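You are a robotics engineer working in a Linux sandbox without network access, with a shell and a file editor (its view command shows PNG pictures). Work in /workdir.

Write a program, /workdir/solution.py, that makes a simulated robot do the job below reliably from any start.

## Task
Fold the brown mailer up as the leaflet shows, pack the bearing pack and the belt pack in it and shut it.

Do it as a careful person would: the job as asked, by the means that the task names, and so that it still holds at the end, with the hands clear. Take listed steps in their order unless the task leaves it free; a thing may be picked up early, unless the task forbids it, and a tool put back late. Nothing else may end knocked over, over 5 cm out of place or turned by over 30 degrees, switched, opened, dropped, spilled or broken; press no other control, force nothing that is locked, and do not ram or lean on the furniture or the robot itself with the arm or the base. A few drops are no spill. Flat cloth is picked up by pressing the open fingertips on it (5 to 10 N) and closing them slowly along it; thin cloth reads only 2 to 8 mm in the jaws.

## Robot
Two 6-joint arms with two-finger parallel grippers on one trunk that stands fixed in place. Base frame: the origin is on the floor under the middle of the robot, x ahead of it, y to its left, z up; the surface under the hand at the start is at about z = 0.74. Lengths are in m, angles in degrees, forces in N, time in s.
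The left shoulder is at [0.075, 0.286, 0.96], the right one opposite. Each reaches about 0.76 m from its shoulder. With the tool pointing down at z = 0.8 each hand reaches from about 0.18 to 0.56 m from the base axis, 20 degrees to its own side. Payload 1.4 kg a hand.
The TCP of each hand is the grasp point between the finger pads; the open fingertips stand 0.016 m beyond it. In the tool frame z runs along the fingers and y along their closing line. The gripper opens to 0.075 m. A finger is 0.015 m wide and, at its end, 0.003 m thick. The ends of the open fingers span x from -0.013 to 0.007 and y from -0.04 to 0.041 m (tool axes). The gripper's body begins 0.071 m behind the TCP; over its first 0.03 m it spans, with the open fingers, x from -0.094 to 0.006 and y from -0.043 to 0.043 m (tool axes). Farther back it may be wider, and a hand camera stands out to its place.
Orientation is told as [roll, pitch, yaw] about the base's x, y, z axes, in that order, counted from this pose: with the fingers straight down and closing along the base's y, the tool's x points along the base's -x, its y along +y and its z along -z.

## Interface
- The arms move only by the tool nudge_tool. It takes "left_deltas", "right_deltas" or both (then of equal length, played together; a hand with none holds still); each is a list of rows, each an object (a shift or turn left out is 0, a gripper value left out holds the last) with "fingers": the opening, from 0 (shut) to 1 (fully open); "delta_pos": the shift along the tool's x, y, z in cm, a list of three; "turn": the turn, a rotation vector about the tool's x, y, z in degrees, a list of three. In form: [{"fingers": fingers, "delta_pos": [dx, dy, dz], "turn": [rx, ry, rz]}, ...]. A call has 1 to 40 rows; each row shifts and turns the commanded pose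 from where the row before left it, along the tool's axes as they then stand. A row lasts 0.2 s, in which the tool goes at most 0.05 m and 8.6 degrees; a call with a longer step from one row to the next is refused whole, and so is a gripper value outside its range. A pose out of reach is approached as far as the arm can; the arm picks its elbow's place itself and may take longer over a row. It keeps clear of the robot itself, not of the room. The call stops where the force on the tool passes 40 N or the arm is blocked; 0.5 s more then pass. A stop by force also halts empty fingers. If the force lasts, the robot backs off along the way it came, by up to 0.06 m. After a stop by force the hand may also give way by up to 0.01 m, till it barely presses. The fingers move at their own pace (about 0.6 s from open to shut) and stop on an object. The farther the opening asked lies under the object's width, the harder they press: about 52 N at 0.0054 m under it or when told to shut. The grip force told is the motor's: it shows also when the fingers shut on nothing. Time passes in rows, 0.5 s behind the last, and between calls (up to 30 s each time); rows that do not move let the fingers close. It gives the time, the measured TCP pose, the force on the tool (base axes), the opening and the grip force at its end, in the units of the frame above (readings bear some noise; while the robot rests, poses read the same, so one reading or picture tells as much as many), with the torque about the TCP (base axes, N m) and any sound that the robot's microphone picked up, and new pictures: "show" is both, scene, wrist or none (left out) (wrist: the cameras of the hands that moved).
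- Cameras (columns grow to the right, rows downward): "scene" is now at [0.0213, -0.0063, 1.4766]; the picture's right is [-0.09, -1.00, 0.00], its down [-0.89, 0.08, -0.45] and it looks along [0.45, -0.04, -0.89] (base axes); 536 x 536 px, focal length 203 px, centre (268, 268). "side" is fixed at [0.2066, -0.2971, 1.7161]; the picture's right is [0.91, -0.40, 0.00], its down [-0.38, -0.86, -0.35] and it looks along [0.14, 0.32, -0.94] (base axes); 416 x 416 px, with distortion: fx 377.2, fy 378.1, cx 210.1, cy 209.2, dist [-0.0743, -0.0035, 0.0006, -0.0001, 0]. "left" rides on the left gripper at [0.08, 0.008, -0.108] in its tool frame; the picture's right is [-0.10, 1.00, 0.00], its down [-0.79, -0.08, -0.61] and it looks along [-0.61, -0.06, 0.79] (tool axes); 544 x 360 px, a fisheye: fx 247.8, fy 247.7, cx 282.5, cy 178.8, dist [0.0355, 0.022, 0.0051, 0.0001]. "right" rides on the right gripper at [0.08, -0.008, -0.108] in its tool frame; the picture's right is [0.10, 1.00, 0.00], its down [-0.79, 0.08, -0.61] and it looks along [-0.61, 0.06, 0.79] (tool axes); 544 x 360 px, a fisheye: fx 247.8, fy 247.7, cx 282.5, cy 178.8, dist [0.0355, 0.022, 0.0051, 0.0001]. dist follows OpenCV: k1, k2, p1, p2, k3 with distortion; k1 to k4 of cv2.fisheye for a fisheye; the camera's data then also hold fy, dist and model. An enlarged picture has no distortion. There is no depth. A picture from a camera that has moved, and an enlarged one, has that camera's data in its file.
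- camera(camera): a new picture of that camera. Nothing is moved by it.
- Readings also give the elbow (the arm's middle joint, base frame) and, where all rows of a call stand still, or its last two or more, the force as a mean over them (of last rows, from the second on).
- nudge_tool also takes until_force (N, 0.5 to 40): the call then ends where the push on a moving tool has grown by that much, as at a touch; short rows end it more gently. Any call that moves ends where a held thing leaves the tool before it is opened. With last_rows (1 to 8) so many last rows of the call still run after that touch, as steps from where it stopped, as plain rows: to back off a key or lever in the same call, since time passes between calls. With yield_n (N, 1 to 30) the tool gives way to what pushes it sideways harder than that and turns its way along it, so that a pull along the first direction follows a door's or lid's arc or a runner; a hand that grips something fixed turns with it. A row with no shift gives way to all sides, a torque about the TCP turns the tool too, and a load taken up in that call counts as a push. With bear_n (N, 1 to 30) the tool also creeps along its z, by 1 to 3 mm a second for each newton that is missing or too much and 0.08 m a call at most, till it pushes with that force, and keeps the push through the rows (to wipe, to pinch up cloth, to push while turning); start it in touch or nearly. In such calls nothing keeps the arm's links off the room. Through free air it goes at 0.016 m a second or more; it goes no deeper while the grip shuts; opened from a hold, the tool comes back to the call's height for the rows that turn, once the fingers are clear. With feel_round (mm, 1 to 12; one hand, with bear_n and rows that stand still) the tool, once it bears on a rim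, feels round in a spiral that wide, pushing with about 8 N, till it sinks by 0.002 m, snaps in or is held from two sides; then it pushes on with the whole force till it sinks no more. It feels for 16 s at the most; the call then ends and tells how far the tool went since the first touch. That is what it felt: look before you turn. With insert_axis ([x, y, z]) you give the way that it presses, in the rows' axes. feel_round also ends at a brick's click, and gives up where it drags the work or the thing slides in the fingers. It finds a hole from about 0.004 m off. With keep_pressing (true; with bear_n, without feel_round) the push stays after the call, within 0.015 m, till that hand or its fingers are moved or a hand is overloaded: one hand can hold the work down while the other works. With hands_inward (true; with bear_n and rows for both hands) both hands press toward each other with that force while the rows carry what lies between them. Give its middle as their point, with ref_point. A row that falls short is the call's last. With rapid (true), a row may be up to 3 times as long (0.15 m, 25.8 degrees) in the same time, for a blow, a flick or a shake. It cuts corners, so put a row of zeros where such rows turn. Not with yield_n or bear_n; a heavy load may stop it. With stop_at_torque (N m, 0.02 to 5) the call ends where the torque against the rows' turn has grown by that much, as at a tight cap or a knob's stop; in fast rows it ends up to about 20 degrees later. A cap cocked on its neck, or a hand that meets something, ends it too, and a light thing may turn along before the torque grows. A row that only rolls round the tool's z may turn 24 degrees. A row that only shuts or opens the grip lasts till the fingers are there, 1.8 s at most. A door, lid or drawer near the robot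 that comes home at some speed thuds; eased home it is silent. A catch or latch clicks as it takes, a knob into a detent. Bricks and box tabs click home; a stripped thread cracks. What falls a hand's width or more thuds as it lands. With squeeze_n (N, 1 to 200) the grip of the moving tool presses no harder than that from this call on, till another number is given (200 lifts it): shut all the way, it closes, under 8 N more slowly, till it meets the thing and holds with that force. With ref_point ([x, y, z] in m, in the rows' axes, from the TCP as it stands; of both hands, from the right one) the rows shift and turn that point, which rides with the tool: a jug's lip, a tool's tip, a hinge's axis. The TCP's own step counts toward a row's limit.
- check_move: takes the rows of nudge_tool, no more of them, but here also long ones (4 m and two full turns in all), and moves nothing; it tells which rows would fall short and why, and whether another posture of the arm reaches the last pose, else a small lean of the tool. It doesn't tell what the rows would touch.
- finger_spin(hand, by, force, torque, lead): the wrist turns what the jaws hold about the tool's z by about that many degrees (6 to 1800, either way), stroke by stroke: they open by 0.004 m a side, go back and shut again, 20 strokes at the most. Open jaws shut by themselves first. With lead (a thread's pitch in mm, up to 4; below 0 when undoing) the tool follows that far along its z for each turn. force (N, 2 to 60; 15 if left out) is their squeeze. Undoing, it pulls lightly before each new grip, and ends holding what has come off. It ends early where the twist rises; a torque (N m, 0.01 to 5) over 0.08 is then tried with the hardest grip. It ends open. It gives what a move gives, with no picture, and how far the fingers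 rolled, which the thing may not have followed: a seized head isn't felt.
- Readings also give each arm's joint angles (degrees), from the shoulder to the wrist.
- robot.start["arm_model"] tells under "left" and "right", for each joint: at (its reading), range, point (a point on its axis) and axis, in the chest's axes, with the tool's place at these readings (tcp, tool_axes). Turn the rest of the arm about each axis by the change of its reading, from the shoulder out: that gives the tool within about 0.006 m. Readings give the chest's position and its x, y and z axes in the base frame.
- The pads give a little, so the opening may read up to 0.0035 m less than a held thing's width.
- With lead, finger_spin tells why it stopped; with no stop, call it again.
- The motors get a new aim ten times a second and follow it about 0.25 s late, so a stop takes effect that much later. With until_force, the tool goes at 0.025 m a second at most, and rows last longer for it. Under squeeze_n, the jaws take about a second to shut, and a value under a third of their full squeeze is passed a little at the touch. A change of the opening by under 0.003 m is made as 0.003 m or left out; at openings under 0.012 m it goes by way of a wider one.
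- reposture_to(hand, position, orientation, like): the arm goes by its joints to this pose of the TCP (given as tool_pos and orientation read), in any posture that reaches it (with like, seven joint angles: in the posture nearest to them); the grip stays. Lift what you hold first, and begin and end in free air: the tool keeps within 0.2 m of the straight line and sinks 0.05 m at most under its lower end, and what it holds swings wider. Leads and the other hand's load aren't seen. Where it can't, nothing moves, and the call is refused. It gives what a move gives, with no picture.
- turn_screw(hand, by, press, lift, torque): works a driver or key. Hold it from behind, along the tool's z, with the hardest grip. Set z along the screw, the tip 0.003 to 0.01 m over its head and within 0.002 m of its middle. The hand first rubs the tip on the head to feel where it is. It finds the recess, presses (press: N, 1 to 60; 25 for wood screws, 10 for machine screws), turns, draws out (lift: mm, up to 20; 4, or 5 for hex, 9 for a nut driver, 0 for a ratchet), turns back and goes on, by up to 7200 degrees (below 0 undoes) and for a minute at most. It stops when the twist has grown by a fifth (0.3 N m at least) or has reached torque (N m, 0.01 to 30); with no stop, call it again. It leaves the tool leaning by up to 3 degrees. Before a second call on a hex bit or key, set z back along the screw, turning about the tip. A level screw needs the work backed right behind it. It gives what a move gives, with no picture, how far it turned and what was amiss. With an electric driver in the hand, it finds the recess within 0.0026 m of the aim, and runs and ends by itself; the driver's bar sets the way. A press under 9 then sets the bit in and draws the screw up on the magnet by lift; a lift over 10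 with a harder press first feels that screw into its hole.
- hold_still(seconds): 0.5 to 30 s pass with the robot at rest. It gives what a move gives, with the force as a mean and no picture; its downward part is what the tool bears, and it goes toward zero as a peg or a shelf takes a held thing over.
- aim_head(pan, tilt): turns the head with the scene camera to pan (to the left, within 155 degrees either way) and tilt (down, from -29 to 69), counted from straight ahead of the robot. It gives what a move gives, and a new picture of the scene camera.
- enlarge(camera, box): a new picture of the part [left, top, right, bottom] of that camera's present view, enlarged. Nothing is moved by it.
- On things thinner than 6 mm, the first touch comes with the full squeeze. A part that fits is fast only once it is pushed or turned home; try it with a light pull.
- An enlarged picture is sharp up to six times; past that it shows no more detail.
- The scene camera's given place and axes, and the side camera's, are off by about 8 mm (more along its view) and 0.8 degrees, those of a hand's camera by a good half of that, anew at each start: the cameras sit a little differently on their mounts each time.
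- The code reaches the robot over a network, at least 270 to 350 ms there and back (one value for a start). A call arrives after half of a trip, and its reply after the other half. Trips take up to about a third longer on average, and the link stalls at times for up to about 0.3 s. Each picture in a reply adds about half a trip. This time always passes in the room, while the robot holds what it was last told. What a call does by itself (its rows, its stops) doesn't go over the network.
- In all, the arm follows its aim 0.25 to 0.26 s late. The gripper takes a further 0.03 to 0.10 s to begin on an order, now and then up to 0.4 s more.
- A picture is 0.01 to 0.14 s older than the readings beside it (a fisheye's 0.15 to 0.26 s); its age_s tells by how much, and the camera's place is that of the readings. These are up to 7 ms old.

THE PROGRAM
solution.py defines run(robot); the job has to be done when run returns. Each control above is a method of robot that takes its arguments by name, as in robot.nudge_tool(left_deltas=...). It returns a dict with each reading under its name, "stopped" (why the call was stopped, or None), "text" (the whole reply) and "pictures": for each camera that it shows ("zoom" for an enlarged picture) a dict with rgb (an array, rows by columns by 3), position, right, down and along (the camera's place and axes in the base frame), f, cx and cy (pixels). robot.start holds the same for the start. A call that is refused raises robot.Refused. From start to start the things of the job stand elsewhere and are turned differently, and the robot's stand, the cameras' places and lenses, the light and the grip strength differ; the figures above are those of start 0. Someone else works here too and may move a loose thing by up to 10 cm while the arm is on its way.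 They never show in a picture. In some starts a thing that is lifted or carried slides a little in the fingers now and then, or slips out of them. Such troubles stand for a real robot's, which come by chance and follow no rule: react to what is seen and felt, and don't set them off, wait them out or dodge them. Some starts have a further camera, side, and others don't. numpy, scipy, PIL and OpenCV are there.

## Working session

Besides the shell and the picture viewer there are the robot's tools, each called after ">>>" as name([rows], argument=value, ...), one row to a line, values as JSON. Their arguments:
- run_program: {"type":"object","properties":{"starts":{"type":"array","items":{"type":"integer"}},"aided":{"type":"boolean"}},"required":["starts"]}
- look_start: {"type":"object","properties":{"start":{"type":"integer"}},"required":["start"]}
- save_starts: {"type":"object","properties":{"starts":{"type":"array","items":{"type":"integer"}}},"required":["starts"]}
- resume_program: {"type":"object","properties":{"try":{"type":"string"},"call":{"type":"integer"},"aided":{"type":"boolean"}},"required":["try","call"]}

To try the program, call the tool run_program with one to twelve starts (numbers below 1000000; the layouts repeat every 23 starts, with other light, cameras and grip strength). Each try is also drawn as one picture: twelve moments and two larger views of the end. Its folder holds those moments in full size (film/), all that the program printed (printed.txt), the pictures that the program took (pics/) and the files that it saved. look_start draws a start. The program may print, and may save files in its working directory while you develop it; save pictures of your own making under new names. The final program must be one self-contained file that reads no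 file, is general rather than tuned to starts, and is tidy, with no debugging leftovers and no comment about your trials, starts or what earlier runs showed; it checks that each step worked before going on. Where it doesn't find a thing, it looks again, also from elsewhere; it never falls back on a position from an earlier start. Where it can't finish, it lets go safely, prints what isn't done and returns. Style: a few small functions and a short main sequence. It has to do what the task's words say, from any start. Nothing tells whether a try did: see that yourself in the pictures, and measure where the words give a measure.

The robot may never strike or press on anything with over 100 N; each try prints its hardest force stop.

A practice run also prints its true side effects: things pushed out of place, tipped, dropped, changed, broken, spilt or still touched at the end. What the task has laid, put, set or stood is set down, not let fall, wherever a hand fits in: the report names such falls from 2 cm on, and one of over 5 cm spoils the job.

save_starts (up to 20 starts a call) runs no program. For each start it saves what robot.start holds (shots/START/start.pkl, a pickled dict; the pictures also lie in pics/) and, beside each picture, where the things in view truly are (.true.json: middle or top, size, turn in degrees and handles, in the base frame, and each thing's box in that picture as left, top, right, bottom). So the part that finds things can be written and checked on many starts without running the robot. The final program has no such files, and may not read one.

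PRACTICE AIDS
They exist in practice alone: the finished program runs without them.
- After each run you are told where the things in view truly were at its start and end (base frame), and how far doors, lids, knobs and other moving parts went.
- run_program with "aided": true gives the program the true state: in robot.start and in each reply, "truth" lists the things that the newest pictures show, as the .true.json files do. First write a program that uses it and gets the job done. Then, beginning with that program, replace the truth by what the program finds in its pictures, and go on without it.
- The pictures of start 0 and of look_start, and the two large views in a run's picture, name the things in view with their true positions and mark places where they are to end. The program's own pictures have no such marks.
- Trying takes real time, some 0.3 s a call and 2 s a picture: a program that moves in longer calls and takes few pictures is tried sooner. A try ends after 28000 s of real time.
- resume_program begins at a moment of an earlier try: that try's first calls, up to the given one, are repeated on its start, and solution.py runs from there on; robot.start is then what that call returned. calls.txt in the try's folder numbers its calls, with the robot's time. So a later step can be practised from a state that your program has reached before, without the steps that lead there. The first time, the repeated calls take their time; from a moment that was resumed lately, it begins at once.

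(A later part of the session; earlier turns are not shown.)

```bash
cd /workdir; ls; wc -l src/*.py solution.py; tail -60 solution.py
```

```text
dev
pics
runs
shots
solution.py
src
src_079
src_081
src_089
start0
   181 src/10_base.py
   164 src/20_arm.py
   257 src/30_vision.py
   221 src/40_cell.py
   130 src/45_table.py
   106 src/47_plan.py
    58 src/50_setup.py
   111 src/60_fold.py
   151 src/62_sides.py
   138 src/65_lid.py
   180 src/70_packs.py
    68 src/80_jobs.py
  1894 solution.py
  3659 total
STATE = None
def J(cell, s):
    a = cell.arms[s]; p, ax = a.command
    log('     q-aim', a.joints - a.solve(a.aim), 'told-q', a.inverse(p + TIP * ax[:, 2], ax) - a.joints, 'lag', a.going * a.lag(a.joints))
_best_place = best_place
def best_place(cell, jobs):
    goal, count = _best_place(cell, jobs); log('  goal', goal.origin, f'{wrap(goal.heading):.0f}', count); return goal, count
_drag = drag
def drag(cell, side, path):
    global VERBOSE
    v, VERBOSE = VERBOSE, False; log('  drag', side, np.round(path[0]), np.round(path[-1])); _drag(cell, side, path); VERBOSE = v
_bring = bring_within_reach
def bring_within_reach(cell, jobs):
    m = _bring(cell, jobs); log('--', jobs[0].name, m.work.__name__, m.side, f'{best_method(cell, jobs[0].methods)[1]:.0f}')
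    if jobs[0] in JOBS: save(cell, f'pre{len(JOBS) - len(jobs)}_{cell.robot.n}')
    return m
def do(cell, first, last=None):
    for i in range(first, (last or first) + 1):
        ok = JOBS[i].do(cell, JOBS[i:]); save(cell, f'j{i}')
        if not ok and hasattr(cell.robot.r, 'nudge_tool'): raise Failed('not done: ' + JOBS[i].name)
PEEK = set()
_hmove = Hand.move
def hmove(self, *ways, **kw):
    import sys
    name = sys._getframe(1).f_code.co_name; n = SPLIT.get(name, 99)
    for i in range(0, len(ways), n):
        _hmove(self, *ways[i:i + n], **kw)
        if name in PEEK or name in SPLIT: shot(self.cell, *PEEK_AT)
SPLIT = {}
Hand.move = hmove
PEEK_AT = ((0, 20, 40), 230)
def is_packed(cell, name):
    view, pack = cell.look(cell.box.origin, 150), PACKS[name]
    points = cell.box.point([(x, y, CARD + PACK_HEIGHT) for x in range(-76, 77, 2) for y in range(-48, 49, 2)])
    share = 4 * pack.is_its_colour(*view.sample(view.project(points))).sum() / (pack.length * pack.width); log(f'  {name} share {share:.2f}')
    return share > 0.15
print = lambda *a, **k: log('PRINT', *a)
def full(cell, first=None, last=99):
    import traceback
    try:
        if first is None:
            get_ready(cell); log('  ready', cell.box.origin, f'{cell.box.heading:.0f} edge {cell.table.edge:.0f} inward {np.degrees(np.angle(cell.table.inward)):.0f} end {cell.table.end:.0f}', {k: (v.origin[:2].round(), round(v.heading)) for k, v in cell.packs.items()}, 'sightings', len(cell.sightings)); save(cell, 'cal')
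        for i in range(first or 0, min(last + 1, len(JOBS))):
            persist(cell, JOBS[i:]); save(cell, f'j{i}')
        log('ALL DONE', cell.robot.n, f'{cell.robot.t:.0f}s')
    except Exception:
        log('STOPPED', traceback.format_exc()[-900:]); save(cell, 'stop')
    shot(cell, *PEEK_AT)
_pick = pick_up
def pick_up(cell, name, side, lean): log('  pick', name, side, lean, cell.packs[name].origin[:2]); _pick(cell, name, side, lean)
_carry = carry_toward
def carry_toward(cell, goal): log('  carry'); _carry(cell, goal)
_wall = draw_from_wall
def draw_from_wall(hand): log('  wall'); _wall(hand)
_pbw = push_back_wall
def push_back_wall(hand, over, force=0):
    if isinstance(hand, Hand): log('  push back wall', over)
    _pbw(hand, over, force)
SPLIT['lift_front_wall'] = 6; PEEK |= {'fold_back_wall', 'shut_lid', 'roll_flat_flap', 'roll_curled_flap'}
def run(robot): full(begin(robot))
```

>>> run_program(starts=[23,25,26,28,30,33,35,38,43,44,34,45], aided=true)

```text
start 23: the program ran to its end; ended at 70 s after 44 calls; force stops 0; side effects: none; picture: runs/089_start23/film.png
truly, at the start (base frame, m): brown mailer middle [0.391, -0.078, 0.741], turned -73.0 degrees; bearing pack middle [0.341, 0.198, 0.748], turned -30.0 degrees; brown mailer inside top [0.395, -0.077, 0.743], turned -73.0 degrees; belt pack middle [0.318, -0.303, 0.748], turned -83.0 degrees; brown mailer right front ear middle [0.347, -0.205, 0.741], turned to -0.0 degrees (shut 90.0, open 0.0); brown mailer right outer wall middle [0.426, -0.19, 0.741], turned to -0.0 degrees (shut 90.0, open 0.0); brown mailer right wall top middle [0.436, -0.221, 0.741], turned to 0.0 degrees (shut 90.0, open 0.0); brown mailer front wall middle [0.314, -0.102, 0.741],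 turned to 0.0 degrees (shut 90.0, open 0.0); brown mailer right inner wall middle [0.445, -0.252, 0.741], turned to 0.0 degrees (shut 90.0, open 0.0); brown mailer left front ear middle [0.283, 0.001, 0.741], turned to -0.0 degrees (shut 90.0, open 0.0); brown mailer left wall top middle [0.347, 0.065, 0.741], turned to 0.0 degrees (shut 90.0, open 0.0); brown mailer left inner wall middle [0.337, 0.095, 0.741], turned to 0.0 degrees (shut 90.0, open 0.0); brown mailer left outer wall middle [0.356, 0.034, 0.741], turned to -0.0 degrees (shut 90.0, open 0.0); brown mailer right back ear middle [0.5, -0.157, 0.741], turned to 0.0 degrees (shut 90.0, open 0.0); brown mailer left back ear middle [0.436, 0.049, 0.741], turned to 0.0 degrees (shut 90.0, open 0.0); brown mailer back wall middle [0.469, -0.054, 0.741], turned to -0.0 degrees (shut 90.0, open 0.0)
truly, at the end (base frame, m): brown mailer middle [0.391, -0.078, 0.741], turned -73.0 degrees; bearing pack middle [0.341, 0.198, 0.748], turned -30.0 degrees; brown mailer inside top [0.395, -0.077, 0.743], turned -73.0 degrees; belt pack middle [0.318, -0.303, 0.748], turned -83.0 degrees; brown mailer right front ear middle [0.347, -0.205, 0.741], turned to -0.0 degrees (shut 90.0, open 0.0); silicone sock middle [0.323, 0.498, 0.75], turned -90.0 degrees; brown mailer front wall middle [0.314, -0.102, 0.741], turned to 0.0 degrees (shut 90.0, open 0.0); brown mailer right wall top middle [0.436, -0.221, 0.741], turned to 0.0 degrees (shut 90.0, open 0.0); brown mailer right inner wall middle [0.445, -0.252, 0.741], turned to 0.0 degrees (shut 90.0, open 0.0); brown mailer right outer wall middle [0.426, -0.19, 0.741], turned to -0.0 degrees (shut 90.0, open 0.0); brown mailer left inner wall middle [0.337, 0.095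, 0.741], turned to 0.0 degrees (shut 90.0, open 0.0); brown mailer left wall top middle [0.347, 0.065, 0.741], turned to 0.0 degrees (shut 90.0, open 0.0); brown mailer left outer wall middle [0.356, 0.034, 0.741], turned to -0.0 degrees (shut 90.0, open 0.0); brown mailer left front ear middle [0.283, 0.001, 0.741], turned to -0.0 degrees (shut 90.0, open 0.0); brown mailer right back ear middle [0.5, -0.157, 0.741], turned to 0.0 degrees (shut 90.0, open 0.0); brown mailer left back ear middle [0.436, 0.049, 0.741], turned to 0.0 degrees (shut 90.0, open 0.0)
truly, parts that move: brown mailer right front ear turns from 90 (shut) to 0 (open) degrees: -0 at the start, -0 to -0 on the way, -0 at the end; brown mailer right outer wall turns from 90 (shut) to 0 (open) degrees: -0 at the start, -0 to -0 on the way, -0 at the end; brown mailer right wall top turns from 90 (shut) to 0 (open) degrees: 0 at the start, 0 to 0 on the way, 0 at the end; brown mailer front wall turns from 90 (shut) to 0 (open) degrees: 0 at the start, 0 to 0 on the way, 0 at the end; brown mailer right inner wall turns from 90 (shut) to 0 (open) degrees: 0 at the start, 0 to 0 on the way, 0 at the end; brown mailer left front ear turns from 90 (shut) to 0 (open) degrees: -0 at the start, -0 to -0 on the way, -0 at the end; brown mailer left wall top turns from 90 (shut) to 0 (open) degrees: 0 at the start, 0 to 0 on the way, 0 at the end; brown mailer left inner wall turns from 90 (shut) to 0 (open) degrees: 0 at the start, 0 to 0 on the way, 0 at the end

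start 25: the program crashed; ended at 15 s after 9 calls; force stops 0; side effects: none; picture: runs/089_start25/film.png
truly, at the start (base frame, m): brown mailer middle [0.408, -0.084, 0.741], turned 6.0 degrees; bearing pack middle [0.33, 0.266, 0.748], turned -138.0 degrees; brown mailer inside top [0.407, -0.08, 0.743], turned 6.0 degrees; belt pack middle [0.476, -0.312, 0.748], turned 55.0 degrees; brown mailer left lid wing middle [0.293, 0.067, 0.741], turned to 0.0 degrees (shut 90.0, open 0.0); brown mailer left front ear middle [0.309, -0.175, 0.741], turned to -0.0 degrees (shut 90.0, open 0.0); brown mailer lid middle [0.391, 0.077, 0.741], turned to -0.0 degrees (shut 90.0, open 0.0); brown mailer tuck flap middle [0.382, 0.152, 0.741], turned to -0.0 degrees (shut 90.0, open 0.0); brown mailer front wall middle [0.417, -0.165, 0.741], turned to 0.0 degrees (shut 90.0, open 0.0); brown mailer left back ear middle [0.292, -0.016, 0.741], turned to 0.0 degrees (shut 90.0, open 0.0); brown mailer back wall middle [0.399, -0.003, 0.741], turned to -0.0 degrees (shut 90.0, open 0.0); brown mailer left outer wall middle [0.291, -0.096, 0.741], turned to -0.0 degrees (shut 90.0, open 0.0); brown mailer left wall top middle [0.259, -0.1, 0.741], turned to -0.0 degrees (shut 90.0, open 0.0); brown mailer left inner wall middle [0.227, -0.103, 0.741], turned to -0.0 degrees (shut 90.0, open 0.0); brown mailer right lid wing middle [0.488, 0.088, 0.741], turned to 0.0 degrees (shut 90.0, open 0.0); brown mailer right front ear middle [0.524, -0.152, 0.741], turned to -0.0 degrees (shut 90.0, open 0.0)
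truly, at the end (base frame, m): brown mailer middle [0.408, -0.084, 0.741], turned 6.0 degrees; bearing pack middle [0.33, 0.266, 0.748], turned -138.0 degrees; brown mailer inside top [0.407, -0.08, 0.743], turned 6.0 degrees; belt pack middle [0.476, -0.312, 0.748], turned 55.0 degrees; brown mailer left front ear middle [0.309, -0.175, 0.741], turned to -0.0 degrees (shut 90.0, open 0.0); brown mailer left inner wall middle [0.227, -0.103, 0.741], turned to -0.0 degrees (shut 90.0, open 0.0); brown mailer left wall top middle [0.259, -0.1, 0.741], turned to -0.0 degrees (shut 90.0, open 0.0); silicone sock middle [0.323, 0.498, 0.75], turned -90.0 degrees; brown mailer left outer wall middle [0.291, -0.096, 0.741], turned to -0.0 degrees (shut 90.0, open 0.0); brown mailer tuck flap middle [0.382, 0.152, 0.741], turned to -0.0 degrees (shut 90.0, open 0.0); brown mailer front wall middle [0.417, -0.165, 0.741], turned to 0.0 degrees (shut 90.0, open 0.0); brown mailer left lid wing middle [0.293, 0.067, 0.741], turned to 0.0 degrees (shut 90.0, open 0.0); brown mailer lid middle [0.391, 0.077, 0.741], turned to -0.0 degrees (shut 90.0, open 0.0); brown mailer left back ear middle [0.292, -0.016, 0.741], turned to 0.0 degrees (shut 90.0, open 0.0); brown mailer right front ear middle [0.524, -0.152, 0.741], turned to -0.0 degrees (shut 90.0, open 0.0); brown mailer right lid wing middle [0.488, 0.088, 0.741], turned to 0.0 degrees (shut 90.0, open 0.0)
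truly, parts that move: brown mailer left lid wing turns from 90 (shut) to 0 (open) degrees: 0 at the start, 0 to 0 on the way, 0 at the end; brown mailer left front ear turns from 90 (shut) to 0 (open) degrees: -0 at the start, -0 to -0 on the way, -0 at the end; brown mailer lid turns from 90 (shut) to 0 (open) degrees: -0 at the start, -0 to -0 on the way, -0 at the end; brown mailer tuck flap turns from 90 (shut) to 0 (open) degrees: -0 at the start, -0 to -0 on the way, -0 at the end; brown mailer front wall turns from 90 (shut) to 0 (open) degrees: 0 at the start, 0 to 0 on the way, 0 at the end; brown mailer left back ear turns from 90 (shut) to 0 (open) degrees: 0 at the start, 0 to 0 on the way, 0 at the end; brown mailer back wall turns from 90 (shut) to 0 (open) degrees: -0 at the start, -0 to -0 on the way, -0 at the end; brown mailer left outer wall turns from 90 (shut) to 0 (open) degrees: -0 at the start, -0 to -0 on the way, -0 at the end
Traceback (most recent call last):
  File "solution.py", line 1894, in run
    def run(robot): full(begin(robot))
                    ~~~~^^^^^^^^^^^^^^
  File "solution.py", line 1882, in full
    shot(cell, *PEEK_AT)
    ~~~~^^^^^^^^^^^^^^^^
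  File "solution.py", line 1828, in shot
    def shot(cell, at=(0, 20, 40), r=230): return cell.look(cell.box.point(at), r)
                                                            ^^^^^^^^^^^^^^
AttributeError: 'NoneType' object has no attribute 'point'

start 26: the program ran to its end; ended at 1000 s after 377 calls; force stops 1, the hardest at 40 N; side effects: none; picture: runs/089_start26/film.png
truly, at the start (base frame, m): brown mailer middle [0.398, -0.08, 0.741], turned -125.0 degrees; bearing pack middle [0.467, 0.288, 0.748], turned -95.0 degrees; brown mailer inside top [0.401, -0.082, 0.743], turned -125.0 degrees; belt pack middle [0.37, -0.303, 0.748], turned -171.0 degrees; brown mailer right back ear middle [0.401, -0.214, 0.741], turned to 0.0 degrees (shut 90.0, open 0.0); brown mailer right wall top middle [0.311, -0.202, 0.741], turned to 0.0 degrees (shut 90.0, open 0.0); brown mailer right inner wall middle [0.293, -0.228, 0.741], turned to 0.0 degrees (shut 90.0, open 0.0); brown mailer right outer wall middle [0.33, -0.176, 0.741], turned to -0.0 degrees (shut 90.0, open 0.0); brown mailer left front ear middle [0.395, 0.054, 0.741], turned to -0.0 degrees (shut 90.0, open 0.0); brown mailer right lid wing middle [0.473, -0.254, 0.741], turned to 0.0 degrees (shut 90.0, open 0.0); brown mailer right front ear middle [0.27, -0.121, 0.741], turned to -0.0 degrees (shut 90.0, open 0.0); brown mailer front wall middle [0.332, -0.033, 0.741], turned to 0.0 degrees (shut 90.0, open 0.0); brown mailer back wall middle [0.464, -0.127, 0.741], turned to -0.0 degrees (shut 90.0, open 0.0); brown mailer left outer wall middle [0.466, 0.016, 0.741], turned to -0.0 degrees (shut 90.0, open 0.0); brown mailer lid middle [0.53, -0.173, 0.741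], turned to -0.0 degrees (shut 90.0, open 0.0); brown mailer left wall top middle [0.485, 0.042, 0.741], turned to 0.0 degrees (shut 90.0, open 0.0)
truly, at the end (base frame, m): brown mailer middle [0.38, -0.027, 0.741], turned -91.0 degrees; bearing pack middle [0.353, 0.387, 0.748], turned -130.0 degrees; brown mailer inside top [0.384, -0.027, 0.743], turned -91.0 degrees; belt pack middle [0.337, -0.433, 0.748], turned 87.0 degrees; brown mailer right wall top middle [0.378, -0.152, 0.791], turned to 32.0 degrees (shut 90.0, open 0.0); brown mailer right inner wall middle [0.379, -0.126, 0.805], turned to 74.0 degrees (shut 90.0, open 0.0); brown mailer right front ear middle [0.345, -0.113, 0.772], turned to 86.9 degrees (shut 90.0, open 0.0); silicone sock middle [0.373, 0.448, 0.75], turned -90.0 degrees; brown mailer left inner wall middle [0.383, 0.154, 0.743], turned to 0.6 degrees (shut 90.0, open 0.0); brown mailer right outer wall middle [0.379, -0.134, 0.764], turned to 51.8 degrees (shut 90.0, open 0.0); brown mailer right lid wing middle [0.437, -0.125, 0.851], turned to 19.9 degrees (shut 90.0, open 0.0); brown mailer left wall top middle [0.382, 0.123, 0.742], turned to 0.7 degrees (shut 90.0, open 0.0); brown mailer left front ear middle [0.347, 0.061, 0.772], turned to 83.1 degrees (shut 90.0, open 0.0); brown mailer right back ear middle [0.412, -0.116, 0.772], turned to 81.2 degrees (shut 90.0, open 0.0); brown mailer left outer wall middle [0.382, 0.09, 0.742], turned to 0.6 degrees (shut 90.0, open 0.0); brown mailer left lid wing middle [0.447, 0.07, 0.85], turned to 0.0 degrees (shut 90.0, open 0.0)
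truly, parts that move: brown mailer right back ear turns from 90 (shut) to 0 (open) degrees: 0 at the start, -36.9 to 151.1 on the way, 81.2 at the end; brown mailer right wall top turns from 90 (shut) to 0 (open) degrees: 0 at the start, -0.8 to 60.2 on the way, 32 at the end; brown mailer right inner wall turns from 90 (shut) to 0 (open) degrees: 0 at the start, 0 to 124.2 on the way, 74 at the end; brown mailer right outer wall turns from 90 (shut) to 0 (open) degrees: -0 at the start, -0.1 to 90.5 on the way, 51.8 at the end; brown mailer left front ear turns from 90 (shut) to 0 (open) degrees: -0 at the start, -32.3 to 158.8 on the way, 83.1 at the end; brown mailer right lid wing turns from 90 (shut) to 0 (open) degrees: 0 at the start, 0 to 26.8 on the way, 19.9 at the end; brown mailer right front ear turns from 90 (shut) to 0 (open) degrees: -0 at the start, -32.3 to 164.3 on the way, 86.9 at the end; brown mailer front wall turns from 90 (shut) to 0 (open) degrees: 0 at the start, 0 to 149 on the way, 81.6 at the end

start 28: the program ran to its end; ended at 854 s after 342 calls; force stops 1, the hardest at 40 N; side effects: none; picture: runs/089_start28/film.png
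truly, at the start (base frame, m): brown mailer middle [0.385, -0.031, 0.741], turned -153.0 degrees; bearing pack middle [0.26, 0.203, 0.748], turned 159.0 degrees; brown mailer inside top [0.386, -0.034, 0.743], turned -153.0 degrees; belt pack middle [0.399, -0.426, 0.748], turned 91.0 degrees; brown mailer right lid wing middle [0.371, -0.219, 0.741], turned to 0.0 degrees (shut 90.0, open 0.0); brown mailer right front ear middle [0.252, -0.008, 0.741], turned to -0.0 degrees (shut 90.0, open 0.0); brown mailer front wall middle [0.348, 0.042, 0.741], turned to 0.0 degrees (shut 90.0, open 0.0); brown mailer right back ear middle [0.325, -0.151, 0.741], turned to 0.0 degrees (shut 90.0, open 0.0); brown mailer lid middle [0.458, -0.175, 0.741], turned to -0.0 degrees (shut 90.0, open 0.0); brown mailer tuck flap middle [0.492, -0.242, 0.741], turned to -0.0 degrees (shut 90.0, open 0.0); brown mailer right outer wall middle [0.28, -0.084, 0.741], turned to -0.0 degrees (shut 90.0, open 0.0); brown mailer right wall top middle [0.251, -0.099, 0.741], turned to 0.0 degrees (shut 90.0, open 0.0); brown mailer back wall middle [0.422, -0.103, 0.741], turned to -0.0 degrees (shut 90.0, open 0.0); brown mailer left front ear middle [0.445, 0.09, 0.741], turned to -0.0 degrees (shut 90.0, open 0.0); brown mailer right inner wall middle [0.223, -0.113, 0.741], turned to 0.0 degrees (shut 90.0, open 0.0); brown mailer left lid wing middle [0.546, -0.13, 0.741], turned to 0.0 degrees (shut 90.0, open 0.0)
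truly, at the end (base frame, m): brown mailer middle [0.393, -0.088, 0.741], turned -115.0 degrees; bearing pack middle [0.408, -0.059, 0.751], turned 157.0 degrees; brown mailer inside top [0.397, -0.089, 0.743], turned -115.0 degrees; belt pack middle [0.381, -0.119, 0.751], turned 152.0 degrees; brown mailer right lid wing middle [0.398, -0.198, 0.851], turned to 1.3 degrees (shut 90.0, open 0.0); brown mailer right wall top middle [0.357, -0.165, 0.8], turned to 81.1 degrees (shut 90.0, open 0.0); silicone sock middle [0.273, 0.448, 0.75], turned -90.0 degrees; brown mailer right front ear middle [0.331, -0.153, 0.769], turned to 89.5 degrees (shut 90.0, open 0.0); brown mailer right outer wall middle [0.356, -0.168, 0.771], turned to 89.6 degrees (shut 90.0, open 0.0); brown mailer right inner wall middle [0.359, -0.162, 0.772], turned to 98.1 degrees (shut 90.0, open 0.0); brown mailer right back ear middle [0.384, -0.177, 0.769], turned to 89.5 degrees (shut 90.0, open 0.0); brown mailer tuck flap middle [0.438, -0.108, 0.927], turned to -0.2 degrees (shut 90.0, open 0.0); brown mailer lid middle [0.439, -0.109, 0.85], turned to 1.0 degrees (shut 90.0, open 0.0); brown mailer front wall middle [0.346, -0.066, 0.77], turned to 90.7 degrees (shut 90.0, open 0.0); brown mailer back wall middle [0.441, -0.11, 0.771], turned to 90.3 degrees (shut 90.0, open 0.0); scrap tray middle [0.513, 0.318, 0.751], turned -90.0 degrees
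truly, parts that move: brown mailer right lid wing turns from 90 (shut) to 0 (open) degrees: 0 at the start, 0 to 1.3 on the way, 1.3 at the end; brown mailer right front ear turns from 90 (shut) to 0 (open) degrees: -0 at the start, -27 to 159.9 on the way, 89.5 at the end; brown mailer front wall turns from 90 (shut) to 0 (open) degrees: 0 at the start, 0 to 147.4 on the way, 90.7 at the end; brown mailer right back ear turns from 90 (shut) to 0 (open) degrees: 0 at the start, -37.6 to 155.2 on the way, 89.5 at the end; brown mailer lid turns from 90 (shut) to 0 (open) degrees: -0 at the start, -7.4 to 21.7 on the way, 1 at the end; brown mailer tuck flap turns from 90 (shut) to 0 (open) degrees: -0 at the start, -0.2 to 1.4 on the way, -0.2 at the end; brown mailer right outer wall turns from 90 (shut) to 0 (open) degrees: -0 at the start, -0 to 90.3 on the way, 89.6 at the end; brown mailer right wall top turns from 90 (shut) to 0 (open) degrees: 0 at the start, -0.1 to 97.3 on the way, 81.1 at the end

start 30: the program crashed; ended at 14 s after 9 calls; force stops 0; side effects: none; picture: runs/089_start30/film.png
truly, at the start (base frame, m): brown mailer middle [0.447, -0.163, 0.741], turned 14.0 degrees; bearing pack middle [0.36, 0.166, 0.748], turned -154.0 degrees; brown mailer inside top [0.446, -0.159, 0.743], turned 14.0 degrees; belt pack middle [0.377, -0.353, 0.748], turned 61.0 degrees; brown mailer left lid wing middle [0.312, -0.03, 0.741], turned to 0.0 degrees (shut 90.0, open 0.0); brown mailer tuck flap middle [0.389, 0.067, 0.741], turned to -0.0 degrees (shut 90.0, open 0.0); brown mailer lid middle [0.408, -0.006, 0.741], turned to -0.0 degrees (shut 90.0, open 0.0); brown mailer left back ear middle [0.323, -0.112, 0.741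], turned to 0.0 degrees (shut 90.0, open 0.0); brown mailer left front ear middle [0.362, -0.267, 0.741], turned to -0.0 degrees (shut 90.0, open 0.0); brown mailer back wall middle [0.427, -0.084, 0.741], turned to -0.0 degrees (shut 90.0, open 0.0); brown mailer left inner wall middle [0.271, -0.207, 0.741], turned to 0.0 degrees (shut 90.0, open 0.0); brown mailer left wall top middle [0.302, -0.2, 0.741], turned to 0.0 degrees (shut 90.0, open 0.0); brown mailer left outer wall middle [0.333, -0.192, 0.741], turned to -0.0 degrees (shut 90.0, open 0.0); brown mailer front wall middle [0.467, -0.242, 0.741], turned to 0.0 degrees (shut 90.0, open 0.0); brown mailer right lid wing middle [0.503, 0.018, 0.741], turned to 0.0 degrees (shut 90.0, open 0.0); brown mailer right back ear middle [0.532, -0.059, 0.741], turned to 0.0 degrees (shut 90.0, open 0.0)
truly, at the end (base frame, m): brown mailer middle [0.447, -0.163, 0.741], turned 14.0 degrees; bearing pack middle [0.36, 0.166, 0.748], turned -154.0 degrees; brown mailer inside top [0.446, -0.159, 0.743], turned 14.0 degrees; belt pack middle [0.377, -0.353, 0.748], turned 61.0 degrees; brown mailer left inner wall middle [0.271, -0.207, 0.741], turned to 0.0 degrees (shut 90.0, open 0.0); brown mailer left wall top middle [0.302, -0.2, 0.741], turned to 0.0 degrees (shut 90.0, open 0.0); brown mailer left front ear middle [0.362, -0.267, 0.741], turned to -0.0 degrees (shut 90.0, open 0.0); brown mailer left outer wall middle [0.333, -0.192, 0.741], turned to -0.0 degrees (shut 90.0, open 0.0); silicone sock middle [0.323, 0.448, 0.75], turned -90.0 degrees; brown mailer left back ear middle [0.323, -0.112, 0.741], turned to 0.0 degrees (shut 90.0, open 0.0); brown mailer front wall middle [0.467, -0.242, 0.741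], turned to 0.0 degrees (shut 90.0, open 0.0); brown mailer left lid wing middle [0.312, -0.03, 0.741], turned to 0.0 degrees (shut 90.0, open 0.0); brown mailer tuck flap middle [0.389, 0.067, 0.741], turned to -0.0 degrees (shut 90.0, open 0.0); brown mailer back wall middle [0.427, -0.084, 0.741], turned to -0.0 degrees (shut 90.0, open 0.0); scrap tray middle [0.563, 0.318, 0.751], turned -90.0 degrees; brown mailer lid middle [0.408, -0.006, 0.741], turned to -0.0 degrees (shut 90.0, open 0.0)
truly, parts that move: brown mailer left lid wing turns from 90 (shut) to 0 (open) degrees: 0 at the start, 0 to 0 on the way, 0 at the end; brown mailer tuck flap turns from 90 (shut) to 0 (open) degrees: -0 at the start, -0 to -0 on the way, -0 at the end; brown mailer lid turns from 90 (shut) to 0 (open) degrees: -0 at the start, -0 to -0 on the way, -0 at the end; brown mailer left back ear turns from 90 (shut) to 0 (open) degrees: 0 at the start, 0 to 0 on the way, 0 at the end; brown mailer left front ear turns from 90 (shut) to 0 (open) degrees: -0 at the start, -0 to -0 on the way, -0 at the end; brown mailer back wall turns from 90 (shut) to 0 (open) degrees: -0 at the start, -0 to -0 on the way, -0 at the end; brown mailer left inner wall turns from 90 (shut) to 0 (open) degrees: 0 at the start, 0 to 0 on the way, 0 at the end; brown mailer left wall top turns from 90 (shut) to 0 (open) degrees: 0 at the start, 0 to 0 on the way, 0 at the end
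Traceback (most recent call last):
  File "solution.py", line 1894, in run
    def run(robot): full(begin(robot))
                    ~~~~^^^^^^^^^^^^^^
  File "solution.py", line 1882, in full
    shot(cell, *PEEK_AT)
    ~~~~^^^^^^^^^^^^^^^^
  File "solution.py", line 1828, in shot
    def shot(cell, at=(0, 20, 40), r=230): return cell.look(cell.box.point(at), r)
                                                            ^^^^^^^^^^^^^^
AttributeError: 'NoneType' object has no attribute 'point'

start 33: the program ran to its end; ended at 76 s after 44 calls; force stops 0; side effects: none; picture: runs/089_start33/film.png
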